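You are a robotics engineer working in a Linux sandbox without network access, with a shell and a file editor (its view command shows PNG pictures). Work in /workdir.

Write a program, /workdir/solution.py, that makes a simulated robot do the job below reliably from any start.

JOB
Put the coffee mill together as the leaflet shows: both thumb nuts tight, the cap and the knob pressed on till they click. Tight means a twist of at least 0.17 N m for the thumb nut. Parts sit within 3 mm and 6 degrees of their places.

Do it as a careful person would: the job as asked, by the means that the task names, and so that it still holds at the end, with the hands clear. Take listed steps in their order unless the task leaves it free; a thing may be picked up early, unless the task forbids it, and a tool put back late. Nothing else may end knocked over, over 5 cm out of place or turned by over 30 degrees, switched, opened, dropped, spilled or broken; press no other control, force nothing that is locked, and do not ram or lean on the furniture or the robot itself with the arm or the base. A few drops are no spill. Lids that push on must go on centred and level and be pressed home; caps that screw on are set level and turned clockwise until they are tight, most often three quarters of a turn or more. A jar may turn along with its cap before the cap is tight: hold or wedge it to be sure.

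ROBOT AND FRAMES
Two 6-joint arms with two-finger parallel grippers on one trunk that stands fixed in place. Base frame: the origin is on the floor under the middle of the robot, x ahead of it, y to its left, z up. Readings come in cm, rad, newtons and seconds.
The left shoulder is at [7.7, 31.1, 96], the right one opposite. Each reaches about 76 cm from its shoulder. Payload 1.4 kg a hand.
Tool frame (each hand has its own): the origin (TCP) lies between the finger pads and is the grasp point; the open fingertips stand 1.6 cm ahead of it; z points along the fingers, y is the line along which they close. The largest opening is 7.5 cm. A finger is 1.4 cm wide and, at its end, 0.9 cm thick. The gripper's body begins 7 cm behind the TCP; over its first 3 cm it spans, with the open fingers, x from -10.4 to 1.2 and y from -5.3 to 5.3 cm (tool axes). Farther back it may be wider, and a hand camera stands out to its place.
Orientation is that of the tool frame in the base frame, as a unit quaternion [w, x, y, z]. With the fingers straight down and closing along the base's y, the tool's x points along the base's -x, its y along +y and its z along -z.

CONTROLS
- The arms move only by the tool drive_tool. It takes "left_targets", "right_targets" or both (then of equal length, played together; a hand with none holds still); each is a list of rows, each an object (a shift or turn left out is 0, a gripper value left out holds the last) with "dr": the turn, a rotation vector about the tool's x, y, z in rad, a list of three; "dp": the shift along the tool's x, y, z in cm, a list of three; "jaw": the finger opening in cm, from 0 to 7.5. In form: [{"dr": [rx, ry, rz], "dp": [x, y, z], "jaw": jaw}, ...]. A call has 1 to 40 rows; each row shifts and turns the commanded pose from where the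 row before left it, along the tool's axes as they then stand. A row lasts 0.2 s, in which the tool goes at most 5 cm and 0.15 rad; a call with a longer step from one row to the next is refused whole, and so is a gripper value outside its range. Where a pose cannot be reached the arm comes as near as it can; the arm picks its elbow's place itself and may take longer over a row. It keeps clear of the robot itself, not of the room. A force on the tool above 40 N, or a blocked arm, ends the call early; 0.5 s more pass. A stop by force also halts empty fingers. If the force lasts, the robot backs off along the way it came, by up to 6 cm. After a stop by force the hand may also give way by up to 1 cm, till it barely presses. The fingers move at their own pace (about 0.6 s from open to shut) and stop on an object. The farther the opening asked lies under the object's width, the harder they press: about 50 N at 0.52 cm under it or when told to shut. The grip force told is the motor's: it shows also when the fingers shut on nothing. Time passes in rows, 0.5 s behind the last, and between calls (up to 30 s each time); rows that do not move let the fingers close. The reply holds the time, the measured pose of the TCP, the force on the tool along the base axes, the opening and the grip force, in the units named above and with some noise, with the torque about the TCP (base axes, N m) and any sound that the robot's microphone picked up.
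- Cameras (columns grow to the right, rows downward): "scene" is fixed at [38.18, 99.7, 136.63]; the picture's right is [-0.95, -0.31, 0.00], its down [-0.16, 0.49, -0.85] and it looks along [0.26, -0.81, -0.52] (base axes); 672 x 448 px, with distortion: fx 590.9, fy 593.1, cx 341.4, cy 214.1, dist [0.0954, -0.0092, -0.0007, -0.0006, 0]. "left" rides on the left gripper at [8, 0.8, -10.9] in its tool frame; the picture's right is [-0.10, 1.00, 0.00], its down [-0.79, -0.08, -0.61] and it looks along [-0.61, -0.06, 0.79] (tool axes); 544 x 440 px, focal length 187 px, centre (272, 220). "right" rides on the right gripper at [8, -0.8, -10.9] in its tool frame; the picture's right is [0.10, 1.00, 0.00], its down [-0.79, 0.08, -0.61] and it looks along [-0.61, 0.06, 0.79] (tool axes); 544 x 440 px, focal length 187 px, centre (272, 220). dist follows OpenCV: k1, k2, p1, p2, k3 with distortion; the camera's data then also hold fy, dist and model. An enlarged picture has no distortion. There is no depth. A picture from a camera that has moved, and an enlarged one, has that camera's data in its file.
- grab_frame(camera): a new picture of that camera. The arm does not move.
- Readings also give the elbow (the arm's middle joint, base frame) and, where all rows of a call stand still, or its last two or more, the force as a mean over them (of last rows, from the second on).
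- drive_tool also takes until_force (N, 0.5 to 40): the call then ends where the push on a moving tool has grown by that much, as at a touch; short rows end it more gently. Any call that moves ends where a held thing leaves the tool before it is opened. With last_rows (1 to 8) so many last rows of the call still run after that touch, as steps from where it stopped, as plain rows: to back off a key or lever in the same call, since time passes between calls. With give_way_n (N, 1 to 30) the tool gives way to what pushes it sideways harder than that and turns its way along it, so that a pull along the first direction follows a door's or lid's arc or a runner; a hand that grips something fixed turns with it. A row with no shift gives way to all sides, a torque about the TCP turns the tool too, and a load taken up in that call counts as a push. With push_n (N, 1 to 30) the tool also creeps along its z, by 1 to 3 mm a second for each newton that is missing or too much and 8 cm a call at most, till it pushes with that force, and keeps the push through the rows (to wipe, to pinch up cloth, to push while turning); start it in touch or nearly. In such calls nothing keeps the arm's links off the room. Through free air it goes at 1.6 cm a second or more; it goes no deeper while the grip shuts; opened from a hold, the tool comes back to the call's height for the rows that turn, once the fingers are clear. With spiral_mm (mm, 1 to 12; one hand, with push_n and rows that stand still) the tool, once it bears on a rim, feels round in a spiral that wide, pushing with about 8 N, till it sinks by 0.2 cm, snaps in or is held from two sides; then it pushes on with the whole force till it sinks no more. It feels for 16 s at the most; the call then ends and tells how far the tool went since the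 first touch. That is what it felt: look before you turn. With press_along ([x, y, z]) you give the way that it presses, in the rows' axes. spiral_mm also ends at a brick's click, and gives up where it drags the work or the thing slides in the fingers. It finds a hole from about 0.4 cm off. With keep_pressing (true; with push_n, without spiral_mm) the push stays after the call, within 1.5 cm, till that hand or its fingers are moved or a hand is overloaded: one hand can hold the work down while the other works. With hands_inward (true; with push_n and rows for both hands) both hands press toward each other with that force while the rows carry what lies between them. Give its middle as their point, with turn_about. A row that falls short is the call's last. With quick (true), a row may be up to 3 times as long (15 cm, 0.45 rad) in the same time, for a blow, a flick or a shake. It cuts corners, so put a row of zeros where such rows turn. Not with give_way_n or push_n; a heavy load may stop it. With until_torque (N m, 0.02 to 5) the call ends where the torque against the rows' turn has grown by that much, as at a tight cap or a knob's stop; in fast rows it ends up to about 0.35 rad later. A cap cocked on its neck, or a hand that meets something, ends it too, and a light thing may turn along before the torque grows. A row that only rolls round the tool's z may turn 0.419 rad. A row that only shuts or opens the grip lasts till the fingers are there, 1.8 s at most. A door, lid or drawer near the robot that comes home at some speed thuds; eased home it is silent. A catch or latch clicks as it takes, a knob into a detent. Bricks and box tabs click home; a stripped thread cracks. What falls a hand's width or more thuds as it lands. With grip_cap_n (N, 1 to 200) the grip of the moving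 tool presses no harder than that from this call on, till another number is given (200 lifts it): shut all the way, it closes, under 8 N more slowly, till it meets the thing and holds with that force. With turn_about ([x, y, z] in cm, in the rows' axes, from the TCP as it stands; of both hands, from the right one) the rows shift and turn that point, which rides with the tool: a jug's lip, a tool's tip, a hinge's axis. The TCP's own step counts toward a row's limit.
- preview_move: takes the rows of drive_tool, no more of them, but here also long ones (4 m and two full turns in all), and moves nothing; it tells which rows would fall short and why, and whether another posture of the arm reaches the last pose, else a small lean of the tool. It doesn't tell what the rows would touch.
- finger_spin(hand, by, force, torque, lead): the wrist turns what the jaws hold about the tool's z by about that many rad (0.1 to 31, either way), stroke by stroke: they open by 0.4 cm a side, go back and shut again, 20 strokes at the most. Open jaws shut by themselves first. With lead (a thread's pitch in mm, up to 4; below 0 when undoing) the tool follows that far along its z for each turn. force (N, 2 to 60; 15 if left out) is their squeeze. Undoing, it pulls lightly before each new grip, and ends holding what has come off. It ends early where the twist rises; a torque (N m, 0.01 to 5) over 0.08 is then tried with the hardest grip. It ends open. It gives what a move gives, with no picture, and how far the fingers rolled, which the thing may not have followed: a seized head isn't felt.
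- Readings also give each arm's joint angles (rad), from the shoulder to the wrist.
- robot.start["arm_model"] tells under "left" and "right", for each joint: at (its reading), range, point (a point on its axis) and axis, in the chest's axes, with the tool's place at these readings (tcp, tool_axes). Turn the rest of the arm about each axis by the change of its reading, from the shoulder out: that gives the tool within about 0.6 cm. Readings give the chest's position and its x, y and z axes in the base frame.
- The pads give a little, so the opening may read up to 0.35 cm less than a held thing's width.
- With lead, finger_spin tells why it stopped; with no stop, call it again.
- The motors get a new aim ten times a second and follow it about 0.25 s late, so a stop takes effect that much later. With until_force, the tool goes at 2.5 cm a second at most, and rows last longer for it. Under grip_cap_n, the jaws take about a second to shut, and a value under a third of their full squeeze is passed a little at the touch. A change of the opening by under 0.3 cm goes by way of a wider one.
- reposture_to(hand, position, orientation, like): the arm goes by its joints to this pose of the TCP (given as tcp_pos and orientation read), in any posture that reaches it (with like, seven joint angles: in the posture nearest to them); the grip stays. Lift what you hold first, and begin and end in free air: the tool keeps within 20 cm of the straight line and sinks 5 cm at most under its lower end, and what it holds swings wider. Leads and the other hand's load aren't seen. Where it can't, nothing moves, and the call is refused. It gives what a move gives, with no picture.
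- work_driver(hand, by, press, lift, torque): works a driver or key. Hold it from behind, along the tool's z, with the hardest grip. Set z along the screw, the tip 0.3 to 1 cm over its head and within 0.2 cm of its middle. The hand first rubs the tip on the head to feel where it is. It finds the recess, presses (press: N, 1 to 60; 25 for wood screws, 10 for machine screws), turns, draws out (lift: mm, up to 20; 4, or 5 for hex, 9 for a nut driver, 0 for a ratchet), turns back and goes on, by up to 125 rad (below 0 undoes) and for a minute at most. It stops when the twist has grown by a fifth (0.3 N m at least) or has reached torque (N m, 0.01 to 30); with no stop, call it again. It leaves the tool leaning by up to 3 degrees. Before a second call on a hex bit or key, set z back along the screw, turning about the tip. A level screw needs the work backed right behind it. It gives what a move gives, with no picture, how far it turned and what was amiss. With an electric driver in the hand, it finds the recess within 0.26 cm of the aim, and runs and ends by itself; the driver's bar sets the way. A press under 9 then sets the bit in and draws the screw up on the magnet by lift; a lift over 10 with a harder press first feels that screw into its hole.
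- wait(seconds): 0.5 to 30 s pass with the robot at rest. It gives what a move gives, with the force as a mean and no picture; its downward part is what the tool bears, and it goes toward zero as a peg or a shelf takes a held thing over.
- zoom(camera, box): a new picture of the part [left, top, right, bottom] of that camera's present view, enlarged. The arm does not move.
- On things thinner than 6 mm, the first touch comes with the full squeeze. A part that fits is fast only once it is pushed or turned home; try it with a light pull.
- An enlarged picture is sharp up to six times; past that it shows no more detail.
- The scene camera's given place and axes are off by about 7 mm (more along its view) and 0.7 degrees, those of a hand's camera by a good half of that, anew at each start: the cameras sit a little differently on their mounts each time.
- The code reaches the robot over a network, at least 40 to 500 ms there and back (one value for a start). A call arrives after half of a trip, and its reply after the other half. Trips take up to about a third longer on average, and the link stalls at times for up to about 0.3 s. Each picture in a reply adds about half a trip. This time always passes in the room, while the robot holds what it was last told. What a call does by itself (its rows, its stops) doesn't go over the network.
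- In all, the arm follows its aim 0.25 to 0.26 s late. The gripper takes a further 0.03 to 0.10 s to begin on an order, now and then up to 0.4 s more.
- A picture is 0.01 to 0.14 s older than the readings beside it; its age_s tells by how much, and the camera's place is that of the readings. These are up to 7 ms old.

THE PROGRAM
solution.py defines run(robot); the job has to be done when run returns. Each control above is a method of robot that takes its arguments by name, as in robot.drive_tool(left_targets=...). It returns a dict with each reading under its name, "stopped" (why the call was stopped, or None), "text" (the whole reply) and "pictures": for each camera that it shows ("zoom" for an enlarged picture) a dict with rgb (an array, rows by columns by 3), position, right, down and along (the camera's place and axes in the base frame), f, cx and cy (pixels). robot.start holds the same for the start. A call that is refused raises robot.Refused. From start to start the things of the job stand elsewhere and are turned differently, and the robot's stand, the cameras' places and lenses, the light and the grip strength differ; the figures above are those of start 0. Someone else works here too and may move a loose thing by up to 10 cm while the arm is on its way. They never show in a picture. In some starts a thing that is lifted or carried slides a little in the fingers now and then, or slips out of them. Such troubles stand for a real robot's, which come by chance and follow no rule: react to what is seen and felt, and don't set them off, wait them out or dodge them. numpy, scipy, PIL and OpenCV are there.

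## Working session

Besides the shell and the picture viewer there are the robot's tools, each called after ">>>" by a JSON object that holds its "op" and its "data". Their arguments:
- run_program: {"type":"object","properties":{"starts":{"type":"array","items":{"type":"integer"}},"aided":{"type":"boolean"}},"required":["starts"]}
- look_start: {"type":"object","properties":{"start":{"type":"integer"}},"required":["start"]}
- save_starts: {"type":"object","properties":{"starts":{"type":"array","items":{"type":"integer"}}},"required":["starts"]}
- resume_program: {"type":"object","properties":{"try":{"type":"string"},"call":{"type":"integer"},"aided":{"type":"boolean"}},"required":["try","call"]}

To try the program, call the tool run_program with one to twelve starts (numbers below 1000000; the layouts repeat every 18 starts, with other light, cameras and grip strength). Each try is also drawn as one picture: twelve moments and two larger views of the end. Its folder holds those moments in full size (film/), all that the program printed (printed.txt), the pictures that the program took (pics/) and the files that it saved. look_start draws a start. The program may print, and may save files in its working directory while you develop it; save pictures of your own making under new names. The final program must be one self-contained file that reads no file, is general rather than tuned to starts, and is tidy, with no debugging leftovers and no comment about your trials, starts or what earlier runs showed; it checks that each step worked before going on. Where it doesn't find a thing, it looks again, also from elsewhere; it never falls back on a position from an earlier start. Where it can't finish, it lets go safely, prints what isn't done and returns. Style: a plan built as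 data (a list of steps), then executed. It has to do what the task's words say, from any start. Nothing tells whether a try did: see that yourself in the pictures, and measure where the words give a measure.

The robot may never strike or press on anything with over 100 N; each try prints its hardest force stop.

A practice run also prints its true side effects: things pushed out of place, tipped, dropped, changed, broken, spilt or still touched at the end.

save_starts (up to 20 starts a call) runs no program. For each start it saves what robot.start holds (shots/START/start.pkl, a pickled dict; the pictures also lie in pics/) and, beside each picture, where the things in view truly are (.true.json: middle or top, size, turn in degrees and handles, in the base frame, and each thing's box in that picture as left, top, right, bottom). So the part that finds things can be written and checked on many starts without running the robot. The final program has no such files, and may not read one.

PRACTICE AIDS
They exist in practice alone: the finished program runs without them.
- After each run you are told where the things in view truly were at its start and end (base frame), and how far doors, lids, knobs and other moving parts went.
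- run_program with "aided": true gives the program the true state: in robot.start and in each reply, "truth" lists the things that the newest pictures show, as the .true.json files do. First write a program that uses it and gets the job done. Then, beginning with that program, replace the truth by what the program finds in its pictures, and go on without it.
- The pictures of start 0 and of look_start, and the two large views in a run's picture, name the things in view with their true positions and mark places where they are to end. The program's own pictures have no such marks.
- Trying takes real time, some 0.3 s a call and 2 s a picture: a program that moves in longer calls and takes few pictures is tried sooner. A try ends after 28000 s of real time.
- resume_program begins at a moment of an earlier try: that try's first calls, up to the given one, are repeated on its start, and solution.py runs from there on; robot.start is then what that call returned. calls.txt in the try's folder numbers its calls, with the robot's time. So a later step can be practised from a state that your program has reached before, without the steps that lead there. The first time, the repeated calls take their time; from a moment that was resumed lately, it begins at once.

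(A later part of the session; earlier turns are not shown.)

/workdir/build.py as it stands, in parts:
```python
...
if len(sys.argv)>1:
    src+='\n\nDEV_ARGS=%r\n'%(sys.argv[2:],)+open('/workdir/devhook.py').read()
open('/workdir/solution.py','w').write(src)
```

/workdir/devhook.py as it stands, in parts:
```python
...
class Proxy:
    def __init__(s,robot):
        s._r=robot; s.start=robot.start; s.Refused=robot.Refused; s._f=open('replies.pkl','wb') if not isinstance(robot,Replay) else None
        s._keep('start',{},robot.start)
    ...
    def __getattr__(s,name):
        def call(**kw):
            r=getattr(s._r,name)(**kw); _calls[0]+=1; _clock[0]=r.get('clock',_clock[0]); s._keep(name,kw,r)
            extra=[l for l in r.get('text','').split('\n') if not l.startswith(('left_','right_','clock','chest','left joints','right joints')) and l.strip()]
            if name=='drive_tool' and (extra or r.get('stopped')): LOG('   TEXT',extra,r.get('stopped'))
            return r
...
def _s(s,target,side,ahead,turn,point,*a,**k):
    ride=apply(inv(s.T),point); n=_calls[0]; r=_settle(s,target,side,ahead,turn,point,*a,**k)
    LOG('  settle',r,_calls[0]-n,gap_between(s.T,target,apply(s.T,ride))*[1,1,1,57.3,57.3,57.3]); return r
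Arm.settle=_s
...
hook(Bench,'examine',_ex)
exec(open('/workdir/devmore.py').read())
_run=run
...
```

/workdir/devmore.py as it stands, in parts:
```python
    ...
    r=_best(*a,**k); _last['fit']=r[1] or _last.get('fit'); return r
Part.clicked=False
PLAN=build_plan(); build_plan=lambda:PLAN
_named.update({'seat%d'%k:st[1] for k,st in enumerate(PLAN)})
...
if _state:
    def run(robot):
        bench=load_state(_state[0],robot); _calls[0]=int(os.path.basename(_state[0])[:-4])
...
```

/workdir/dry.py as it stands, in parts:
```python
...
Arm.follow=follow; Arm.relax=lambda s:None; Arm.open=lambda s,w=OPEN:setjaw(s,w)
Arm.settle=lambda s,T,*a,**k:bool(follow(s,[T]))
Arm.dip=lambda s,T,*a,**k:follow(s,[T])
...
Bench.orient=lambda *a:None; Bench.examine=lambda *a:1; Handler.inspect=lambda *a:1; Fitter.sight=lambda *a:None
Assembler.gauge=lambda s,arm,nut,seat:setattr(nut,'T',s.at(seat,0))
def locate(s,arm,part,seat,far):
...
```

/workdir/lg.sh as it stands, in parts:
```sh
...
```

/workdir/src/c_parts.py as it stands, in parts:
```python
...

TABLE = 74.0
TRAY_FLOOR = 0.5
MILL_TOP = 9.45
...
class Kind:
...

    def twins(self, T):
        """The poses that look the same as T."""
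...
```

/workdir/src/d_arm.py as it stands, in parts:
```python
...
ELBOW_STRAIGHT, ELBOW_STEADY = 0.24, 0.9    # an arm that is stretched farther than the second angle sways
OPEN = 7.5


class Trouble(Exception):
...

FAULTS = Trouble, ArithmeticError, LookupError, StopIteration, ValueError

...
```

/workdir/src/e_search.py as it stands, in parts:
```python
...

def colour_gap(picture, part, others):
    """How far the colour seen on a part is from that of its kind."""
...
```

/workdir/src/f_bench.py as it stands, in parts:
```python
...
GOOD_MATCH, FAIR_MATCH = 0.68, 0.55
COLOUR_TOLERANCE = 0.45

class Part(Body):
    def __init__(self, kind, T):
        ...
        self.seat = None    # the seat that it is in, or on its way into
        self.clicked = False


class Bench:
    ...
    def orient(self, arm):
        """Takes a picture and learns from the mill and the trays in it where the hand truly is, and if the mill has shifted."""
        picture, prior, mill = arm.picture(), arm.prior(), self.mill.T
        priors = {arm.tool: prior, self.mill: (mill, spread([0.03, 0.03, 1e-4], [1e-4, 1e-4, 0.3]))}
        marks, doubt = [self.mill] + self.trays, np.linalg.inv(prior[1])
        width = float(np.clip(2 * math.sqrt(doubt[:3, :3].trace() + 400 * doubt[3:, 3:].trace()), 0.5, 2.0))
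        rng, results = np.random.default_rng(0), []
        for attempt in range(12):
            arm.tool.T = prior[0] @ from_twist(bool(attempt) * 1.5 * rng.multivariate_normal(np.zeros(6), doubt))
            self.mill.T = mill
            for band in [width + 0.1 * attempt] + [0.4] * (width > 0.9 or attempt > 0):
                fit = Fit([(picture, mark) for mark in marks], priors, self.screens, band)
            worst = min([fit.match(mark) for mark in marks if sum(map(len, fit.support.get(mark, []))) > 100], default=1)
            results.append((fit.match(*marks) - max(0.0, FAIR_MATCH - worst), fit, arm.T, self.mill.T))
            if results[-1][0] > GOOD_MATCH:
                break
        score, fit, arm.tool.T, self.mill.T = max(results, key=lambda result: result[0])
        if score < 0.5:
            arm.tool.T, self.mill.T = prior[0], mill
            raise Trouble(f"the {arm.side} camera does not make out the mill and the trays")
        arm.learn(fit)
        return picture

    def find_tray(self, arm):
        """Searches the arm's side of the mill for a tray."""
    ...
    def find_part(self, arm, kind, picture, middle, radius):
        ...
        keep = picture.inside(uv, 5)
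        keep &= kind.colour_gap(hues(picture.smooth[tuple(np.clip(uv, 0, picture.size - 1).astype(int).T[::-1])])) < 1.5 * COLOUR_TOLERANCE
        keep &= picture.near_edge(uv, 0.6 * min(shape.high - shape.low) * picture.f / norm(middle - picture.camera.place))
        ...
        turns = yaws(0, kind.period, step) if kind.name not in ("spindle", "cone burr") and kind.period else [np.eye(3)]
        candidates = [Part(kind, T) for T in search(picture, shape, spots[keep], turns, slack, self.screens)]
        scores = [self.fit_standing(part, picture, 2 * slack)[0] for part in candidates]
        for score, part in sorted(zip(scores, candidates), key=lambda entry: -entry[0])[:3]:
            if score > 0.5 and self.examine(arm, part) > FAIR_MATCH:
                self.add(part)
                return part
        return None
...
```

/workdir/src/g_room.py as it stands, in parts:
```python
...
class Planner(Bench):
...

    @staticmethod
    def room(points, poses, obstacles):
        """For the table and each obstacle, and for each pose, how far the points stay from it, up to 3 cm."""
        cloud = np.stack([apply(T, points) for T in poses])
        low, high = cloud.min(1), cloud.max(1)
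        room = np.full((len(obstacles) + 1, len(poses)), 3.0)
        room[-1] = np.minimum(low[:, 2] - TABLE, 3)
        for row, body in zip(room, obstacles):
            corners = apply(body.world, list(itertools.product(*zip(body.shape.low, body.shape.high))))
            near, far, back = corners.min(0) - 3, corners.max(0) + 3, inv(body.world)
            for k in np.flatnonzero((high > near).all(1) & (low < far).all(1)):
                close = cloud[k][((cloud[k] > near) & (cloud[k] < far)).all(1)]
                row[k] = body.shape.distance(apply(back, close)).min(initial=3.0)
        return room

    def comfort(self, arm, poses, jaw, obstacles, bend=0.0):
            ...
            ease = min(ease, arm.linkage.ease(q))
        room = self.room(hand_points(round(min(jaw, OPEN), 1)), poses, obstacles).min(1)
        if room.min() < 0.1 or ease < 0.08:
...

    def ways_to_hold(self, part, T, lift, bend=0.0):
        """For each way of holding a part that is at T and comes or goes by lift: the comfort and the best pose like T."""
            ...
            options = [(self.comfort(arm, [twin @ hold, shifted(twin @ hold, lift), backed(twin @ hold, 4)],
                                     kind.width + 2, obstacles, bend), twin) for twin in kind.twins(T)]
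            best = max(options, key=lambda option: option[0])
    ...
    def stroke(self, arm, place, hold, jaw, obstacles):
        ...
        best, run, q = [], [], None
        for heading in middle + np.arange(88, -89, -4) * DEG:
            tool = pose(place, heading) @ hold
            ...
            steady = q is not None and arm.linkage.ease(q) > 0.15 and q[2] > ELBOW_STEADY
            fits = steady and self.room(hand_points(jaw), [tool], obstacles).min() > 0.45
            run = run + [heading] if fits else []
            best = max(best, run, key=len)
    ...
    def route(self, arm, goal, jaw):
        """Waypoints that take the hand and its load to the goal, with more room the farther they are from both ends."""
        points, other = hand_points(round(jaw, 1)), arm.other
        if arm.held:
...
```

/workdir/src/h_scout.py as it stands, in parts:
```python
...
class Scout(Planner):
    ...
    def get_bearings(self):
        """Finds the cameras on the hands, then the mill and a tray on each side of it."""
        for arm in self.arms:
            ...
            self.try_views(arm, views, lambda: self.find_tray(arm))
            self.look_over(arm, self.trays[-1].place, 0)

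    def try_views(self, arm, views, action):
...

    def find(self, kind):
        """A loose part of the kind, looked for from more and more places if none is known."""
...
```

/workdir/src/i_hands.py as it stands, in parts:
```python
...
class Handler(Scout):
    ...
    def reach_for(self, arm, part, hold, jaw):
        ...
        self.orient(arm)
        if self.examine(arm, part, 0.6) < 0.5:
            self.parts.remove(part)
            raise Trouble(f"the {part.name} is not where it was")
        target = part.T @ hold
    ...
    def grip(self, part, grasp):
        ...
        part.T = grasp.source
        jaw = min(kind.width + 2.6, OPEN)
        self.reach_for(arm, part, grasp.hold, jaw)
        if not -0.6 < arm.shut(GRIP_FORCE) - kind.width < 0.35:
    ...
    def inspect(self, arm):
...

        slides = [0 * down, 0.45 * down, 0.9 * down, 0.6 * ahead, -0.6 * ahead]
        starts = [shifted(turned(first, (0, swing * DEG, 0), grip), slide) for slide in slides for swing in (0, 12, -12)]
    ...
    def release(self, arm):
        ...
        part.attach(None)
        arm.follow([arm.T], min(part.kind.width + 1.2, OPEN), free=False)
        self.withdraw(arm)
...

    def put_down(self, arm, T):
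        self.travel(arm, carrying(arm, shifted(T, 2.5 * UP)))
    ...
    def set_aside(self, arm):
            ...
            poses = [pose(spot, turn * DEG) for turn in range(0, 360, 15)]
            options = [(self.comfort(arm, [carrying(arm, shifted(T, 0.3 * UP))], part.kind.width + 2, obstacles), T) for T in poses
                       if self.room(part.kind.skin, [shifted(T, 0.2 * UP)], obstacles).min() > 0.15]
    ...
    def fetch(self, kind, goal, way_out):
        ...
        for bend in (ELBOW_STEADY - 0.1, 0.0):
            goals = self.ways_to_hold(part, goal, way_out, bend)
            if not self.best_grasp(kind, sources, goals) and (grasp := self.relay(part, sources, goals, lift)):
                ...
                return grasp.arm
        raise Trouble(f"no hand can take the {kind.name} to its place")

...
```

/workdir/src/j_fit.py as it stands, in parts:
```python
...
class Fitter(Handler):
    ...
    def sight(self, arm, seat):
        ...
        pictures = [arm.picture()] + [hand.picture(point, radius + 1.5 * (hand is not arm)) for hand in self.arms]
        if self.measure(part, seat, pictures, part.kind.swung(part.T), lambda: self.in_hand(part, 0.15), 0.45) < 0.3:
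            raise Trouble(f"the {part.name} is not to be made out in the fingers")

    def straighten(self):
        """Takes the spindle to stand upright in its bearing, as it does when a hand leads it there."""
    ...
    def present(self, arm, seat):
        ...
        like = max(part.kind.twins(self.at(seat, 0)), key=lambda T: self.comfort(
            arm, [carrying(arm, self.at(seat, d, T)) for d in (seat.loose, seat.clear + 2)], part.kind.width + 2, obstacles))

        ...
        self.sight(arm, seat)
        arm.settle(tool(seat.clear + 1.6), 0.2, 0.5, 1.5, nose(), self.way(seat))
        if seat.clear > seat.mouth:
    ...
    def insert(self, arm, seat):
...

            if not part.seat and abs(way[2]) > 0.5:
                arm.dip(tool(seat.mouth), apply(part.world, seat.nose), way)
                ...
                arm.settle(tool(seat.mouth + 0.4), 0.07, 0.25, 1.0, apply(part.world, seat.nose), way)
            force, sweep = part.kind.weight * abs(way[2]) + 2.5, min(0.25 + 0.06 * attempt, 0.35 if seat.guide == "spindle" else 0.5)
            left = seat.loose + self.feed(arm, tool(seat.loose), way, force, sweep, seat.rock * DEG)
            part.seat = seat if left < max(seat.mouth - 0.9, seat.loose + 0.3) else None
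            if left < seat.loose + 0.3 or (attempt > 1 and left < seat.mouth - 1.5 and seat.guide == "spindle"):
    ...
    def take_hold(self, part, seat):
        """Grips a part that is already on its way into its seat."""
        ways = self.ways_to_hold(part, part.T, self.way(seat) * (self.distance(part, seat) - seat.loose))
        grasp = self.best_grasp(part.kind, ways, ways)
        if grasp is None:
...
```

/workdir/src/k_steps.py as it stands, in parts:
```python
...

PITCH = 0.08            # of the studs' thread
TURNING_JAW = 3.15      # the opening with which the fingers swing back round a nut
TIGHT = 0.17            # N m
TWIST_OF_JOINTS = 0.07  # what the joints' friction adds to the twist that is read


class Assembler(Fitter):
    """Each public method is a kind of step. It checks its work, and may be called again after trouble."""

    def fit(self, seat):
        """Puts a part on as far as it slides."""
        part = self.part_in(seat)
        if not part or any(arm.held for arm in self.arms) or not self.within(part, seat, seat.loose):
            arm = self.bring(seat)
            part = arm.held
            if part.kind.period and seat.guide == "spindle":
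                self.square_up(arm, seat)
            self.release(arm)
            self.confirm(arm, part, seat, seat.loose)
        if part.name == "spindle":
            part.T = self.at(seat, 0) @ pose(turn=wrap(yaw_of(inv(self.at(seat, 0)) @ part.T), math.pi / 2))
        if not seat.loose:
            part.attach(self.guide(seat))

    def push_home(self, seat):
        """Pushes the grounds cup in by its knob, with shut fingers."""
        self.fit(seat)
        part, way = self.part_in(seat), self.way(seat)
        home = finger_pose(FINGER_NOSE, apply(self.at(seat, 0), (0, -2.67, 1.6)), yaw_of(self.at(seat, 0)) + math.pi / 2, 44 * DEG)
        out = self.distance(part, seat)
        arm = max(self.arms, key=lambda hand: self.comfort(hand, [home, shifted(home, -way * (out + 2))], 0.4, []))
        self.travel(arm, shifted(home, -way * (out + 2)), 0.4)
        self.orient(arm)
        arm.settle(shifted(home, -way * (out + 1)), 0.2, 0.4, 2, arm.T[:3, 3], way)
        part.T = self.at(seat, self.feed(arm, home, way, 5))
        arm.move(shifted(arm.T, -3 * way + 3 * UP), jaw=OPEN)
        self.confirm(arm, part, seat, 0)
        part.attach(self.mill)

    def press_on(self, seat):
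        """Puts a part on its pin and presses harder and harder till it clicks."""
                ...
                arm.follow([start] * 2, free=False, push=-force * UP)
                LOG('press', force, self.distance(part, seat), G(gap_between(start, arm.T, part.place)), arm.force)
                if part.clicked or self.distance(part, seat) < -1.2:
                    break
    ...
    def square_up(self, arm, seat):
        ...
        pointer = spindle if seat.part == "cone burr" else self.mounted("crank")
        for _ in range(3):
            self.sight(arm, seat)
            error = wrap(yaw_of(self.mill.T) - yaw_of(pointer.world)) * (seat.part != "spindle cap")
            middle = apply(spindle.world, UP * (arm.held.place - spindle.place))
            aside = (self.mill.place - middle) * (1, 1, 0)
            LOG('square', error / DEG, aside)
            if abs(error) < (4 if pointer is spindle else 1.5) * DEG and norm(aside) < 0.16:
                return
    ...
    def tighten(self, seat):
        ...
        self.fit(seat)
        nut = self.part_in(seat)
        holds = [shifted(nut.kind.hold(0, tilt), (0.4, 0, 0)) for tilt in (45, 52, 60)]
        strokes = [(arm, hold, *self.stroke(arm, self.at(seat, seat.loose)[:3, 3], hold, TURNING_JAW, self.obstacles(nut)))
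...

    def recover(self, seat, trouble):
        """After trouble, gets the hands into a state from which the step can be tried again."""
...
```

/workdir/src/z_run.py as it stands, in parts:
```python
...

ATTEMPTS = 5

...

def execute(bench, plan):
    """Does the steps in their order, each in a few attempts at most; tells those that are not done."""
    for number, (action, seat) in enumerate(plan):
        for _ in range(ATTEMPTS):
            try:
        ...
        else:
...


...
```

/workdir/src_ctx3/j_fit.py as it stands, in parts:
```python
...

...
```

```bash
cd /workdir; cat > /tmp/e2.py <<'E'
exec(open('/workdir/ed.py').read())
# ---- openings
sub('c_parts.py','''    def twins(self, T):''','''    def opening(self, snug):
        """How far the fingers open round it: widely where it stands free, snugly on the mill."""
        return min(self.width + (1.2 if snug else 2.4), OPEN)

    def twins(self, T):''')
sub('c_parts.py','''TABLE = 74.0
''','''OPEN = 7.5
TABLE = 74.0
''')
sub('d_arm.py','''OPEN = 7.5
''','')
sub('g_room.py','''    def ways_to_hold(self, part, T, lift, bend=0.0):''','''    def ways_to_hold(self, part, T, lift, snug=False, bend=0.0):''')
sub('g_room.py','''kind.width + 2, obstacles, bend)''','''kind.opening(snug), obstacles, bend)''')
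sub('g_room.py','''hand_points(round(min(jaw, OPEN), 1))''','''hand_points(round(jaw, 1))''')
sub('g_room.py','''.min() > 0.45
''','''.min() > 0.22
''')
sub('g_room.py','''        for heading in middle + np.arange(88, -89, -4) * DEG:''','''        for heading in middle + np.arange(88, -89, -2) * DEG:''')
sub('i_hands.py','''        jaw = min(kind.width + 2.6, OPEN)
''','''        jaw = kind.opening(bool(part.seat))
''')
sub('i_hands.py','''min(part.kind.width + 1.2, OPEN), free=False)''','''part.kind.opening(True), free=False)''')
sub('i_hands.py','''part.kind.width + 2, obstacles), T)''','''part.kind.opening(True), obstacles), T)''')
sub('i_hands.py','''self.ways_to_hold(part, goal, way_out, bend)''','''self.ways_to_hold(part, goal, way_out, True, bend)''')
sub('j_fit.py','''part.kind.width + 2, obstacles))''','''part.kind.opening(True), obstacles))''')
sub('j_fit.py','''(self.distance(part, seat) - seat.loose))
''','''(self.distance(part, seat) - seat.loose), True)
''')
# ---- withdraw
cut('i_hands.py','''    @staticmethod
    def withdraw(arm):''','    def put_down','''    @staticmethod
    def withdraw(arm):
        """Draws the open fingers back, or out by another way if they are caught."""
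        for way in (-arm.T[:3, 2], UP, arm.T[:3, 1], -arm.T[:3, 1], -arm.T[:3, 2]):
            first = arm.T
            arm.move(shifted(first, 1.5 * way), step=0.8, free=False)
            if gap_between(first, arm.T)[:3] @ way > 0.5 or not arm.strained:
                break
            arm.relax()
        else:
            raise Caught(f"the {arm.side} hand is caught")
        arm.move(shifted(backed(arm.T, 2.5), UP))
        arm.open()

''')
sub('d_arm.py','''FAULTS = Trouble''','''class Caught(Exception):
    """A hand does not come free, so that any further move would drag things along."""


FAULTS = Trouble''')
# ---- looking again along the earlier line of sight
sub('i_hands.py','''        if self.examine(arm, part, 0.6) < 0.5:
            self.parts.remove(part)
''','''        first, ray = part.T, unit(part.place - part.seen_from)
        for depth in (0, 0.9, -0.9, 1.8, -1.8):
            part.T = shifted(first, depth * ray)
            if self.examine(arm, part, 0.6) > (GOOD_MATCH - 0.05 if depth else 0.5):
                break
        else:
            self.parts.remove(part)
''')
sub('f_bench.py','''        self.clicked = False
''','''        self.seen_from = T[:3, 3] + UP
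        self.clicked = False
''')
sub('f_bench.py','''                self.add(part)
                return part''','''                part.seen_from = arm.camera.place
                self.add(part)
                return part''')
sub('i_hands.py','''        slides = [0 * down, 0.45 * down, 0.9 * down,''','''        slides = [0 * down, 0.45 * down, 0.9 * down, -0.5 * down,''')
# ---- insertion
cut('j_fit.py','''            if not part.seat and abs(way[2]) > 0.5:''','''            force, sweep =''','''            if not part.seat and abs(way[2]) < 0.5:
                arm.settle(tool(seat.mouth + 0.4), 0.07, 0.25, 1.0, apply(part.world, seat.nose), way)
            elif not part.seat and not arm.dip(tool(seat.mouth), apply(part.world, seat.nose), way):
                arm.move(tool(seat.mouth + 1.5), tool(seat.mouth + 0.75), step=0.6)
                continue
''')
sub('j_fit.py','''            part.seat = seat if left <''','''            if left < seat.loose + 0.3 and not self.on_course(arm, seat):
                left = seat.mouth
            part.seat = seat if left <''')
sub('j_fit.py','''    @staticmethod
    def feed(''','''    def on_course(self, arm, seat):
        """Whether the held part has gone in with the hand, and has neither slid up in the fingers nor passed beside its seat."""
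        part, way = arm.held, self.way(seat)
        self.inspect(arm)
        gap = gap_between(self.at(seat, seat.loose, part.world), part.world)
        return abs(gap[:3] @ way) < 0.55 and norm(np.cross(gap[3:], way)) < 12 * DEG

    @staticmethod
    def feed(''')
# ---- the crank may have turned
sub('j_fit.py','''        if self.measure(part, seat, pictures, part.kind.swung(part.T), lambda''','''        if seat.guide == "crank":
            self.find_crank(pictures + [arm.other.picture(self.guide(seat).place, 10)])
        if self.measure(part, seat, pictures, part.kind.swung(part.T), lambda''')
sub('j_fit.py','''    def straighten(self):''','''    def find_crank(self, pictures):
        """Finds where the mounted crank points, since it turns at a light touch."""
        spindle, crank = self.mounted("spindle"), self.mounted("crank")

        def attempt():
            fit = Fit([(picture, crank) for picture in pictures], {spindle: (spindle.T, spread(0.05, [1, 1, 4]))}, self.screens, 0.5)
            return fit.match(crank), fit

        first = spindle.T
        if attempt()[0] < 0.5:
            best_of(spindle, [first @ pose(turn=angle * DEG) for angle in range(0, 360, 6)], attempt)

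    def straighten(self):''')
sub('j_fit.py','''        arm.settle(tool(seat.clear + 1.6), 0.2''','''        if size_of(gap_between(arm.T, tool(seat.clear + 2))) > 1.5:
            self.travel(arm, tool(seat.clear + 2))
        arm.settle(tool(seat.clear + 1.6), 0.2''')
# ---- the mill may have been moved
cut('f_bench.py','''        picture, prior, mill = arm.picture(), arm.prior(), self.mill.T''','''        score, fit, arm.tool.T, self.mill.T''','''        picture, prior, mill = arm.picture(), arm.prior(), self.mill.T
        marks, doubt = [self.mill] + self.trays, np.linalg.inv(prior[1])
        width = float(np.clip(2 * math.sqrt(doubt[:3, :3].trace() + 400 * doubt[3:, 3:].trace()), 0.5, 2.0))
        rng, results = np.random.default_rng(0), []

        def attempt(tool, place, band, freedom=1.0):
            arm.tool.T, self.mill.T = tool, place
            priors = {arm.tool: prior, self.mill: (place, spread([0.03 * freedom] * 2 + [1e-4], [1e-4, 1e-4, 0.3 * freedom]))}
            for band in [band] + [0.4] * (band > 0.9 or bool(results)):
                fit = Fit([(picture, mark) for mark in marks], priors, self.screens, band)
            worst = min([fit.match(mark) for mark in marks if sum(map(len, fit.support.get(mark, []))) > 100], default=1)
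            results.append((fit.match(*marks) - max(0.0, FAIR_MATCH - worst) - 0.1 * (freedom > 1), fit, arm.T, self.mill.T))
            return results[-1][0]

        guesses = [prior[0] @ from_twist(1.5 * bool(k) * rng.multivariate_normal(np.zeros(6), doubt)) for k in range(12)]
        if not any(attempt(tool, mill, width + 0.1 * k) > GOOD_MATCH for k, tool in enumerate(guesses)) and self.trays:
            arm.tool.T = prior[0]
            if max(result[0] for result in results) < 0.6:
                turns = yaws(yaw_of(mill) / DEG, 64, 8)
                for place in search(picture, MILL, level_grid(mill[:3, 3], 12, 0.6), turns, 0.7, [arm.fingers, arm.palm], 4):
                    attempt(prior[0], place, 1.6, 40)
''')
# ---- nuts
cut('k_steps.py','PITCH = 0.08','class Assembler','''PITCH = 0.08            # of the studs' thread
TURNING_JAW = 3.15      # the opening with which the fingers swing back round a nut
TIGHT = 0.17            # N m
TWIST_OF_JOINTS = 0.07  # what the joints' friction adds to the twist that is read
NUT_HOLD = finger_pose(FINGER_CORNER, np.array([0.2, 0, 0.75]), 0, 60 * DEG)


class NutTurner:
    """The hand that has most room to swing round a thumb nut on its stud, between a high and a low heading."""

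    def __init__(self, bench, seat):
        self.bench, self.seat, self.nut = bench, seat, bench.part_in(seat)
        place, obstacles = bench.at(seat, 0)[:3, 3], bench.obstacles(self.nut)
        strokes = [(arm, *bench.stroke(arm, place, NUT_HOLD, TURNING_JAW, obstacles)) for arm in bench.arms]
        self.arm, high, low = max(strokes, key=lambda stroke: stroke[1] - stroke[2])
        if high - low < 20 * DEG:
            raise Trouble("no hand has room to turn the thumb nut")
        spare = max(0.0, high - low - 84 * DEG) / 2
        self.high, self.low, self.middle = high - spare, low + spare, (high + low) / 2
        self.advance = PITCH * (self.high - self.low) / (2 * math.pi)

    @property
    def left(self):
        return self.bench.distance(self.nut, self.seat)

    def tool(self, heading):
        return pose(self.bench.at(self.seat, max(self.left, 0))[:3, 3], heading) @ NUT_HOLD

    def miss(self, heading):
        return norm(gap_between(self.arm.T, self.tool(heading), self.nut.place + UP)[:3])

    def swing(self, end, rate=0.14, **options):
        start = heading_of(self.arm.T)
        headings = start + (end - start) * eased(int(abs(end - start) / rate) + 1)
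        self.arm.follow([self.tool(heading) for heading in headings], free=False, **options)
        if self.arm.jaw < self.nut.kind.width - 0.6 or self.miss(end) > 1.2:
            raise Trouble("the fingers came off the thumb nut")

    def swing_back(self, look=False):
        self.swing(self.high, jaw=TURNING_JAW, jaw_first=True)
        self.arm.resync()
        if look:
            self.gauge()
        if self.miss(self.high) > 0.33:
            self.arm.settle(self.tool(self.high), 0.25, 0.2, 3, self.nut.place + UP, tries=3)

    def gauge(self):
        """Measures how high the nut between the fingers is, and where the hand is."""
        bench, arm, nut = self.bench, self.arm, self.nut
        pictures = arm.picture(), arm.picture(nut.place + UP, 3.2)
        nut.T = bench.at(self.seat, self.left)
        priors = {arm.tool: arm.prior(), nut: (nut.T, spread([0.02, 0.02, 0.1], 0.5))}
        arm.learn(Fit(list(itertools.product(pictures, (bench.mill, nut))), priors, bench.screens, 0.45))

    def approach(self):
        self.bench.make_way(self.arm, [self.tool(heading) for heading in (self.high, self.middle, self.low)])
        self.nut.T = pose(self.nut.place, self.middle)
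        self.bench.reach_for(self.arm, self.nut, NUT_HOLD, TURNING_JAW)

    def run_down(self):
        """Some strokes with a light grip, bearing down till the thread has caught; tells whether the nut got stiff."""
        for count in range(int(np.clip((self.left - 0.05) / self.advance, 2, 8))):
            self.swing_back(look=not count)
            try:
                self.swing(self.low, jaw=0, jaw_first=True, grip_cap_n=12, push=-1.5 * UP * (self.left > 0.47))
            except Slipped:
                return True
            self.nut.T = shifted(self.nut.T, -self.advance * UP)
            if self.arm.twist(self.nut.place) > 0.15:
                return True
        return False

    def pull_tight(self):
        """One slow stroke with a firm grip; tells whether the twist stayed above what is asked."""
        self.swing_back()
        with contextlib.suppress(Slipped):
            self.arm.shut(36)
        twists = []
        for heading in np.arange(self.high - 6 * DEG, self.low, -6 * DEG):
            with contextlib.suppress(Slipped):
                self.swing(heading, 0.04)
            twists.append(self.arm.twist(self.nut.place) - TWIST_OF_JOINTS)
            if sum(twist > TIGHT for twist in twists) > 4 or twists[-1] > 0.5:
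                break
        self.twists = twists
        return sum(twist > TIGHT for twist in twists) > 1

    def leave(self):
        self.arm.relax()
        self.swing(self.middle, jaw=TURNING_JAW, jaw_first=True)
        self.bench.withdraw(self.arm)


''')
cut('k_steps.py','''        nut = self.part_in(seat)
        holds =''','    def recover','''        turner = NutTurner(self, seat)
        turner.approach()
        for _ in range(20):
            stiff = turner.run_down()
            turner.gauge()
            if (stiff or turner.left < 0.06) and turner.pull_tight() and turner.left < 0.16 and turner.pull_tight():
                break
        else:
            raise Trouble("the thumb nut does not get tight")
        turner.leave()
        self.confirm(turner.arm, turner.nut, seat, 0)
        turner.nut.attach(self.mill)

''')
sub('k_steps.py',"""                LOG('press', force, self.distance(part, seat), G(gap_between(start, arm.T, part.place)), arm.force)
""","")
sub('k_steps.py',"""            LOG('square', error / DEG, aside)
""","")
sub('k_steps.py','''        for _ in range(3):
            self.sight(arm, seat)
            error = wrap(yaw_of(self.mill.T) - yaw_of(pointer.world)) * (seat.part != "spindle cap")
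''','''        for _ in range(3 + 5 * (seat.guide == "crank")):
            self.sight(arm, seat)
            error = np.clip(wrap(yaw_of(self.mill.T) - yaw_of(pointer.world)), -0.35, 0.35) * (seat.part != "spindle cap")
''')
sub('z_run.py','''    try:
        bench.get_bearings()
        plan = execute(bench, plan)
    except FAULTS as trouble:
        print(trouble)
    bench.stand_down()
''','''    try:
        bench.get_bearings()
        execute(bench, plan)
        bench.stand_down()
    except (Caught, *FAULTS) as trouble:
        print(trouble)
''')
cut('z_run.py','def execute(','def run(','''def execute(bench, plan):
    """Does the steps in their order, each in a few attempts at most, and strikes those that are done from the plan."""
    failures = 0
    while plan and failures < ATTEMPTS:
        action, seat = plan[0]
        try:
            getattr(bench, action)(seat)
            del plan[0]
            failures = 0
        except FAULTS as trouble:
            print(f"{action} {seat.part}: {trouble}")
            failures += 1
            with contextlib.suppress(*FAULTS):
                bench.recover(seat, trouble)


''')
sub('z_run.py','ATTEMPTS = 5','ATTEMPTS = 6')
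E
python /tmp/e2.py
python - <<'E'
s=open('/workdir/devmore.py').read()
s=s.replace("PLAN=build_plan(); build_plan=lambda:PLAN","PLAN=build_plan(); build_plan=lambda:list(PLAN)")
s=s.replace("Part.clicked=False","""Part.clicked=False; Part.seen_from=np.array([20,0,100.]); Arm.run=math.inf
def _sw(s,r,end,*a,**k): LOG('  swing %.0f'%(end/DEG),'twist %.2f'%s.arm.twist(s.nut.place),'jaw',s.arm.jaw,'off',rot(-UP*end)@gap_between(s.tool(end),s.arm.T,s.nut.place+UP)[:3])
hook(NutTurner,'swing',_sw)
hook(NutTurner,'__init__',lambda s,r,*a:LOG('stroke',s.arm.side,s.high/DEG,s.low/DEG))
hook(NutTurner,'gauge',lambda s,r:LOG('gauge',round(s.left,3),round(_last['fit'].match(s.nut),2)))
hook(NutTurner,'pull_tight',lambda s,r:LOG('  firm',r,np.array(s.twists)))
hook(Fitter,'on_course',lambda s,r,arm,seat:LOG('  course',r,G(gap_between(s.at(seat,seat.loose,arm.held.world),arm.held.world))))
hook(Fitter,'find_crank',lambda s,r,*a:LOG('  crank',round(_last['fit'].match(s.mounted('crank')),2),round(wrap(yaw_of(s.mounted('crank').world)-yaw_of(s.mill.T))/DEG,1),'cpu %.1f'%_last['cpu']))
_rs=Arm.resync
def _r(s):
    n=_calls[0]; q=s.q; need=s.run>90; _rs(s)
    if need: LOG('   resync',s.side,'REFUSED' if s.run else 'moved',(s.q-q)/DEG)
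Arm.resync=_r
hook(Bench,'orient',lambda s,r,arm:LOG('  orient cpu %.1f'%_last['cpu'],'mill',s.mill.place,round(yaw_of(s.mill.T)/DEG,1)) if _last['cpu']>3 else None)""")
open('/workdir/devmore.py','w').write(s)
s=open('/workdir/devhook.py').read()
s=s.replace("            r=getattr(s._r,name)(**kw); _calls","            try: r=getattr(s._r,name)(**kw)\n            except s.Refused as e: LOG('   TEXT refused',name,e); raise\n            _calls")
s=s.replace("if name=='drive_tool' and (extra","if name in('drive_tool','reposture_to') and (extra")
s=s.replace("LOG('  settle',r,","LOG('  settle %.1f'%r,")
s=s.replace("s._f=open('replies.pkl','wb') if not isinstance(robot,Replay) else None","s._f=open('replies.pkl','wb') if 'keep' in DEV_ARGS and not isinstance(robot,Replay) else None")
open('/workdir/devhook.py','w').write(s)
s=open('/workdir/dry.py').read()
s=s.replace("Arm.settle=lambda s,T,*a,**k:bool(follow(s,[T]))","Arm.settle=lambda s,T,*a,**k:0*bool(follow(s,[T])); Arm.resync=lambda s:None; Fitter.on_course=lambda *a:True")
s=s.replace("Assembler.gauge=lambda s,arm,nut,seat:setattr(nut,'T',s.at(seat,0))","NutTurner.gauge=lambda s:setattr(s.nut,'T',s.bench.at(s.seat,0))\n_ni=NutTurner.__init__\ndef ni(s,*a): _ni(s,*a); notes.append('[%s%.0f]'%(s.arm.side[0],(s.high-s.low)/DEG))\nNutTurner.__init__=ni")
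open('/workdir/dry.py','w').write(s)
E
export OMP_NUM_THREADS=1; (python dry.py 1 & python dry.py 6; wait)
```

```text
6 ok rows 1091 gap 10.0 cpu 97 ds cup:l45(2.2) pindle:l35(2.7) e burr:l40(2.6) g burr:l40(1.5) spring:l35(1.4) hopper:r50(1.9) mb nut:l50(1.0) [l40] mb nut:l50(1.0) w47 [r84]  cover:r45(2.1) g ring:r45(-0.2) crank:r45(0.5) le cap:r45(1.0) k knob:r35(2.7)
1 ok rows 1279 gap 8.7 cpu 111 ds cup:l45(2.1) pindle:l35(2.6) e burr:l40(2.5) g burr:l40(1.5) spring:l30(1.4) hopper:l60(1.1) mb nut:l45(1.5) [l78] mb nut:l50(0.1) w47 [r58]  cover:l35(2.3) g ring:l50(-0.8) crank:l35(1.1) le cap:l50(0.8) k knob:r50(2.4)
```

```bash
cd /workdir; ls runs/025_start55/st; grep -n "STATE crank\|examine crank " runs/025_start55/log.txt | head; sed -n '/STEP fit crank/,$p' runs/025_start55/log.txt | grep -v "play\|learn" | head -20 | cut -c1-150; cat devlib.py | head -30
```

```text
28.pkl
75.pkl
93.pkl
16:[14 18s]   examine crank 0.78 [55.13 48.94 74.49] 179.4 hue [ 0.33 -0.73]
44:[28 55s]   examine crank knob 0.8 [ 53.03 -24.82  74.43] -0.0 hue [ 0.88 -0.1 ]
941:[744 1301s] STATE crank 744
944:[744 1301s] STATE crank 744
947:[744 1301s] STATE crank 744
950:[744 1301s] STATE crank 744
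953:[744 1301s] STATE crank 744
[744 1301s] === STEP fit crank
[744 1301s] PRINT fit crank: no hand can take the crank to its place
[744 1301s] STATE crank 744
[744 1301s] === STEP fit crank
[744 1301s] PRINT fit crank: no hand can take the crank to its place
[744 1301s] STATE crank 744
[744 1301s] === STEP fit crank
[744 1301s] PRINT fit crank: no hand can take the crank to its place
[744 1301s] STATE crank 744
[744 1301s] === STEP fit crank
[744 1301s] PRINT fit crank: no hand can take the crank to its place
[744 1301s] STATE crank 744
[744 1301s] === STEP fit crank
[744 1301s] PRINT fit crank: no hand can take the crank to its place
[744 1301s]  route left [[30.0, 42.0, 100.0]] cpu 0.4
[745 1335s]  route right [[30.0, -42.0, 100.0]] cpu 0.6
[746 1340s] PRINT Not done: fit crank, press_on spindle cap, press_on crank knob
[746 1340s] cpu 356.507701589
import glob, json, pickle, os, sys
exec(open('/workdir/src/a_geom.py').read()); exec(open('/workdir/src/b_fit.py').read())
from mont import mont
np.set_printoptions(precision=2,suppress=True,linewidth=200)
TRUTH=pickle.load(open('/workdir/truth0.pkl','rb'))
from scipy.spatial import ConvexHull
def hull(points):
    points = np.asarray(points, float); found = ConvexHull(points); faces = found.simplices.copy()
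    a, b, c = points[faces].transpose(1, 0, 2)
    flip = (np.cross(b - a, c - a) * found.equations[:, :3]).sum(1) < 0
    faces[flip] = faces[flip, ::-1]
    return points, faces
def loadpic(f,cam=None):
    d=json.load(open(f[:-4]+'.json')); d['rgb']=cv2.imread(f)[:,:,::-1].copy()
    R=Rotation.from_matrix(np.array([d['right'],d['down'],d['along']]).T).as_matrix()
    T=pose(d['position'],R)
    p=Picture(d,cam or Body('cam',None,T)); p.T0=T; p.file=f
    return p
def draw(pic,bodies,others=(),scale=2,gamma=0.6,flip=True,count=500):
    im=(255*(pic.rgb[:,:,::-1]/255.)**gamma).astype(np.uint8)
    im=cv2.resize(im,None,fx=scale,fy=scale,interpolation=cv2.INTER_CUBIC)
    for b in bodies:
        o=Outline(pic,b,list(others)+list(bodies),count)
        if len(o)<2: continue
        o.search(0.06); g,t=o.misfit(Fit.noise(o)+0.3)
        for (u,v),tt in zip(o.uv,t):
            cv2.circle(im,(int(((u+.5)*scale-.5)*16),int(((v+.5)*scale-.5)*16)),14,(0,255,0) if tt>0.5 else (255,0,255),-1,cv2.LINE_AA,4)
    return im[::-1,::-1].copy() if flip else im
def grid(r,step,dims=3):
    a=np.arange(-r,r+1e-9,step); return np.stack(np.meshgrid(*[a]*dims),-1).reshape(-1,dims)
```

```bash
cd /workdir; export OMP_NUM_THREADS=1; W=170 ./lg.sh 025_start55 0 30 "play|learn" | head -40; ls runs/025_start55/ov | head -20; python - <<'E'
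exec(open('/workdir/ideal.py').read())
b=ideal(1)
for p in b.parts: print(p.name,p.place,round(yaw_of(p.T)/DEG))
E
```

```text
[0 0s] route left [[36.0, 22.0, 101.0]] cpu 0.4
[2 4s] camera left [7.79 1.23 -11.22] 0.85
[4 4s] route right [[36.0, -22.0, 101.0]] cpu 0.4
[6 10s] camera right [7.66 -0.68 -11.09] 0.86
[8 10s] route left [[38.0, 36.0, 100.0]] cpu 0.4
[13 18s] examine grounds cup 0.72 [45.17 46.12 74.63] -90.8 hue [0.29 -0.69]
[13 18s] find grounds cup [45.17 46.12 74.63] cpu 8.6
[13 18s] find hopper None cpu 5.3
[14 18s] examine crank 0.78 [55.13 48.94 74.49] 179.4 hue [0.33 -0.73]
[14 18s] find crank [55.13 48.94 74.49] cpu 6.4
[15 18s] examine spindle 0.63 [66.48 32.21 74.53] -2.5 hue [-0.02 -0.07]
[15 18s] find spindle [66.48 32.21 74.53] cpu 0.7
[16 18s] examine ring burr 0.74 [46.82 32.5 74.63] -0.8 hue [-0.07 0.]
[16 18s] find ring burr [46.82 32.5 74.63] cpu 5.7
[16 18s] find hopper cover None cpu 0.5
[17 18s] examine cone burr 0.76 [57.08 32.3 74.49] -2.1 hue [0.03 -0.15]
[17 18s] find cone burr [57.08 32.3 74.49] cpu 0.5
[17 18s] find setting ring None cpu 0.5
[17 18s] find crank knob None cpu 0.5
[18 18s] examine thumb nut 0.67 [65.83 47.74 74.53] 0.0 hue [0.13 -0.69]
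[18 18s] find thumb nut [65.83 47.74 74.53] cpu 0.6
[19 18s] examine thumb nut 0.66 [65.75 41.21 74.53] -0.0 hue [0.15 -0.68]
[19 18s] find thumb nut [65.75 41.21 74.53] cpu 0.7
[20 18s] examine coil spring 0.72 [59.11 41.33 74.53] -0.0 hue [-0.03 -0.05]
[20 18s] find coil spring [59.11 41.33 74.53] cpu 0.6
[21 18s] examine spindle cap 0.64 [60.24 41.55 74.47] 0.0 hue [-0.02 -0.05]
[21 18s] find spindle cap [60.24 41.55 74.47] cpu 0.6
[21 18s] route right [[38.0, -18.0, 100.0]] cpu 0.5
[26 55s] examine hopper 0.82 [62.58 -14.81 74.48] -87.2 hue [0.63 -0.57]
[26 55s] find hopper [62.58 -14.81 74.48] cpu 6.2
[27 55s] examine hopper cover 0.77 [52.26 -10.32 74.53] -0.0 hue [0.12 -0.12]
[27 55s] find hopper cover [52.26 -10.32 74.53] cpu 0.7
[27 55s] find setting ring None cpu 0.3
[28 55s] examine crank knob 0.8 [53.03 -24.82 74.43] -0.0 hue [0.88 -0.1]
[28 55s] find crank knob [53.03 -24.82 74.43] cpu 0.4
[28 55s] STATE grounds cup 28
[28 55s] === STEP fit grounds cup
[28 55s] pick grounds cup left score 1.90 tilt 45 heads [-0.84 3.96]
[28 55s] route left [[44.0, 46.0, 83.0]] cpu 0.3
0013_examine_grounds_cup.jpg
0014_examine_crank.jpg
0015_examine_spindle.jpg
0016_examine_ring_burr.jpg
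0017_examine_cone_burr.jpg
0018_examine_thumb_nut.jpg
0019_examine_thumb_nut.jpg
0020_examine_coil_spring.jpg
0021_examine_spindle_cap.jpg
0026_examine_hopper.jpg
0027_examine_hopper_cover.jpg
0028_examine_crank_knob.jpg
0031_examine_grounds_cup.jpg
0036_inspect.jpg
0042_inspect.jpg
0045_sight.jpg
0050_sight.jpg
0075_check.jpg
0093_check.jpg
0096_examine_spindle.jpg
grounds cup [43.34 46.2  74.5 ] -88
spindle [65.2 33.5 74.5] -88
cone burr [55.7 33.2 74.5] -88
coil spring [57.3 42.2 74.5] -88
ring burr [45.7 32.7 74.5] -88
hopper [ 64.  -13.4  74.5] -84
hopper cover [53.5 -9.4 74.5] -84
setting ring [ 45.2 -26.6  74.5] -84
crank [ 43.84 -13.48  75.5 ] -84
thumb nut [63.6 49.  74.5] -88
thumb nut [63.8 42.5 74.5] -88
spindle cap [ 54.3 -16.9  74.5] -84
crank knob [ 55.  -23.9  74.5] -84
```

```bash
cd /workdir; python mont.py v/a.png 2 1 runs/025_start55/ov/0014_examine_crank.jpg runs/025_start55/ov/0021_examine_spindle_cap.jpg; cat > /tmp/fp.py <<'E'
import re,glob,collections
import numpy as np
D=collections.defaultdict(list)
for f in sorted(glob.glob('runs/02[1245]_*/log.txt')):
    prev=None
    for l in open(f):
        if 'STEP' in l: break
        m=re.search(r'examine (.*?) (-?[\d.]+) \[(.*?)\] \S+ hue \[(.*?)\]',l)
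        if m: prev=(m[1],float(m[2]),list(map(float,m[3].split())),list(map(float,m[4].split())))
        m=re.search(r'find (.*?) \[',l)
        if m: D[m[1]].append((prev,f[5:-8]))
left={'grounds cup','spindle','cone burr','coil spring','ring burr','thumb nut'}
for k,v in D.items():
    good=[p for p,f in v if (p[2][1]>15)==(k in left)]; bad=[(p[1],p[3],f) for p,f in v if (p[2][1]>15)!=(k in left)]
    h=np.array([p[3] for p in good]); s=np.array([p[1] for p in good])
    print(k,len(good),'score',s.min(),np.median(s),'hue',h.min(0),h.max(0),'BAD',bad)
E
python /tmp/fp.py
```

```text
grounds cup 34 score 0.65 0.71 hue [ 0.27 -0.86] [ 0.41 -0.65] BAD []
spindle 33 score 0.56 0.65 hue [-0.06 -0.17] [ 0.1  -0.05] BAD []
ring burr 31 score 0.7 0.76 hue [-0.09 -0.1 ] [0.06 0.01] BAD []
thumb nut 50 score 0.62 0.7 hue [ 0.1  -0.85] [ 0.25 -0.61] BAD []
hopper 34 score 0.77 0.83 hue [ 0.51 -0.64] [ 0.71 -0.51] BAD []
crank 32 score 0.68 0.74 hue [-0.   -0.17] [ 0.16 -0.08] BAD [(0.78, [0.33, -0.73], '025_start55')]
hopper cover 34 score 0.71 0.75 hue [ 0.01 -0.17] [ 0.18 -0.07] BAD []
setting ring 23 score 0.63 0.71 hue [-0.63 -1.01] [-0.44 -0.85] BAD []
crank knob 34 score 0.77 0.81 hue [ 0.74 -0.14] [ 1.05 -0.05] BAD []
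spindle cap 31 score 0.81 0.83 hue [ 0.08 -0.9 ] [ 0.27 -0.69] BAD [(0.64, [0.03, -0.11], '024_start38'), (0.58, [0.08, -0.13], '025_start31'), (0.64, [-0.02, -0.05], '025_start55')]
cone burr 30 score 0.62 0.76 hue [-0.   -0.25] [ 0.14 -0.15] BAD []
coil spring 24 score 0.58 0.725 hue [-0.04 -0.16] [ 0.11 -0.05] BAD []
```

View /workdir/v/a.png

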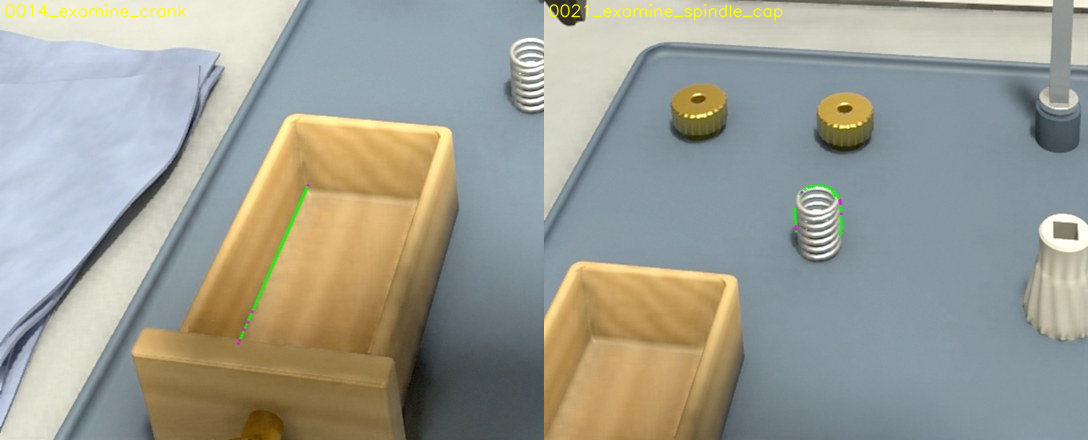

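```bash
cd /workdir; cat > /tmp/e3.py <<'E'
exec(open('/workdir/ed.py').read())
sub('e_search.py','''def colour_gap(picture''','''def share_in_sight(eye, part, screens):
    """How much of that side of a part which faces the eye is not hidden by other things."""
    facing = in_sight(eye, apply(part.world, part.kind.skin), [part])
    return len(in_sight(eye, facing, screens)) / max(len(facing), 1)


def colour_gap(picture''')
sub('f_bench.py','COLOUR_TOLERANCE = 0.45','COLOUR_TOLERANCE = 0.3')
sub('f_bench.py','< 1.5 * COLOUR_TOLERANCE','< 2.25 * COLOUR_TOLERANCE')
sub('f_bench.py','''        scores = [self.fit_standing(part, picture, 2 * slack)[0] for part in candidates]
''','''        candidates = [part for part in candidates if share_in_sight(picture.camera.place, part, self.screens) > 0.55]
        scores = [self.fit_standing(part, picture, 2 * slack)[0] for part in candidates]
''')
sub('f_bench.py','''turns, slack, self.screens)]
        candidates = [part''','''turns, slack, self.screens, 10)]
        candidates = [part''')
sub('f_bench.py','''picture.camera.place, part, self.screens) > 0.55]''','''picture.camera.place, part, self.screens) > 0.55][:6]''')
sub('i_hands.py','''        raise Trouble(f"no hand can take the {kind.name} to its place")''','''        self.parts.remove(part)
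        raise Trouble(f"no hand can take the {kind.name} to its place")''')
cut('h_scout.py','    def find(self, kind):',None,'''    def look_round(self, done, count=None):
        """Looks over the trays from several sides, then over the table round them, till done tells that it is enough."""
        places = [(arm, tray.place, aside) for aside in (0, 25, -25) for arm, tray in zip(self.arms, self.trays)]
        places += [(arm, self.mill.place + (ahead, math.copysign(out, arm.base[1]), 0), 0)
                   for ahead, out in ((-10, 8), (-8, 40), (10, 12)) for arm in self.arms]
        for place in places[:count]:
            if done():
                break
            with contextlib.suppress(Trouble):
                self.look_over(*place)

    def find(self, kind):
        """A loose part of the kind, looked for from more and more places if none is known."""
        def loose():
            return [part for part in self.parts if part.kind is kind and not part.seat]

        self.look_round(loose)
        if not loose():
            raise Trouble(f"the {kind.name} is nowhere to be seen")
        return loose()[0]
''')
sub('h_scout.py','''            self.look_over(arm, self.trays[-1].place, 0)
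''','''        self.look_round(lambda: not self.missing(), 6)
''')
sub('h_scout.py','''then the mill and a tray on each side of it."""''','''then the mill, a tray on each side of it and the parts on the trays."""''')
E
python /tmp/e3.py; sed -n 1,45p src/h_scout.py; export OMP_NUM_THREADS=1; (for i in 0 2 3 4 5 7 8 9; do python dry.py $i; done > /tmp/d1.txt 2>&1 & for i in 10 11 12 13 14 15 16 17; do python dry.py $i; done > /tmp/d2.txt 2>&1 &) ; sleep 1
```

```text
# ---------------------------------------------------------------- looking round

class Scout(Planner):
    """Takes the cameras to where they can find things."""

    def get_bearings(self):
        """Finds the cameras on the hands, then the mill, a tray on each side of it and the parts on the trays."""
        for arm in self.arms:
            side = np.sign(arm.base[1])
            views = [tool_pose((x, side * y, 101), -side * heading * DEG, tilt * DEG)
                     for x, y, heading, tilt in ((36, 22, 15, 25), (32, 26, 30, 32), (33, 15, 0, 32), (38, 32, 45, 25))]
            self.try_views(arm, views, lambda: (self.place_camera(arm), self.find_mill(arm)))
        for arm in self.arms:
            middle = self.beside_mill(arm)
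            views = [self.viewpoint(arm, middle, arm.azimuth(middle) + aside * DEG, distance, 32, 30)
                     for aside, distance in ((0, 30), (25, 32), (-25, 32), (0, 24))]
            self.try_views(arm, views, lambda: self.find_tray(arm))
        self.look_round(lambda: not self.missing(), 6)

    def try_views(self, arm, views, action):
        for attempt, view in enumerate(views, 1):
            try:
                self.travel(arm, view, OPEN)
                return action()
            except Trouble:
                if attempt == len(views):
                    raise

    def missing(self):
        return [kind for kind in KINDS.values() for _ in range(kind.count - sum(part.kind is kind for part in self.parts))]

    def look_over(self, arm, middle, aside):
        """Searches the bench round a place for the parts whose places are not known."""
        view = self.viewpoint(arm, middle, arm.azimuth(middle) + aside * DEG, 28, 31, 30)
        if size_of(gap_between(arm.T, view)) > 6:
            self.travel(arm, view, OPEN)
        self.orient(arm)
        picture = arm.picture(middle + 3 * UP, 17)
        for kind in self.missing():
            self.find_part(arm, kind, picture, middle, 17)

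    def look_round(self, done, count=None):
        """Looks over the trays from several sides, then over the table round them, till done tells that it is enough."""
```

```bash
cd /workdir; for f in runs/02[45]_*/log.txt; do sed -n '/STEP press_on crank knob/,$p' $f | grep -E " sight| feed" | sed -E "s/.*'crank': (\[[^]]*\]).*/\1/; s/.*feed (\S+).*/f\1/" | tr '\n' ' ' | cut -c1-200; echo; done | grep .; cat /tmp/d1.txt /tmp/d2.txt
```

```text
[0.7, 0.62, 0.81] [0.71, 0.62, 0.81] f1.14 [0.71, 0.62, 0.77] f1.24 [0.74, 0.62, 0.78] f-0.33 [0.62, 0.57, 0.76] [0.6, 0.59, 0.76] [0.63, 0.59, 0.77] 
[0.59, 0.7, 0.73] [0.54, 0.7, 0.75] f-0.33 [0.43, 0.75, 0.71] [0.44, 0.75, 0.68] 
[0.65, 0.65, 0.77] [0.7, 0.67, 0.77] f1.12 [0.7, 0.59, 0.76] f1.33 [0.66, 0.63, 0.75] f1.25 [0.7, 0.61, 0.76] f1.26 [0.68, 0.63, 0.76] f1.29 [0.66, 0.63, 0.75] f-0.36 [0.51, 0.59, 0.36] [0.59, 0.69, 0
[0.66, 0.65, 0.8] [0.59, 0.65, 0.74] f-0.39 [0.6, 0.71, 0.69] [0.57, 0.7, 0.71] 
[0.69, 0.63, 0.81] [0.62, 0.65, 0.76] f0.98 [0.64, 0.63, 0.77] f-0.33 [0.68, 0.65, 0.8] [0.63, 0.61, 0.75] 
[0.72, 0.56, 0.84] [0.63, 0.59, 0.78] f-0.37 [0.63, 0.57, 0.36] [0.64, 0.61, 0.72] [0.7, 0.59, 0.75] 
[0.6, 0.73, 0.77] [0.65, 0.73, 0.74] f-0.40 [0.58, 0.72, 0.75] 
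[0.69, 0.73, 0.81] [0.66, 0.71, 0.77] f-0.53 [0.63, 0.65, 0.76] [0.67, 0.64, 0.78] [0.67, 0.67, 0.78] 
[0.68, 0.78, 0.62] [0.7, 0.79, 0.64] f1.29 [0.7, 0.79, 0.59] f-0.38 [0.68, 0.83, 0.62] [0.7, 0.79, 0.56] 
[0.66, 0.67, 0.79] [0.68, 0.67, 0.78] f1.53 [0.68, 0.67, 0.8] f1.36 [0.67, 0.68, 0.79] f1.38 [0.71, 0.67, 0.77] f-0.24 [0.6, 0.74, 0.81] [0.62, 0.68, 0.8] 
[0.69, 0.71, 0.79] [0.64, 0.71, 0.78] f-0.44 [0.41, 0.55, 0.31] [0.6, 0.76, 0.75] [0.64, 0.74, 0.74] 
[0.25, 0.37, 0.05] [0.21, 0.27, 0.19] f-0.84 [0.29, 0.5, 0.14] f-1.23 [0.3, 0.45, 0.18] f-1.03 [0.34, 0.64, 0.2] f-0.87 [0.3, 0.69, 0.19] f-0.84 
```

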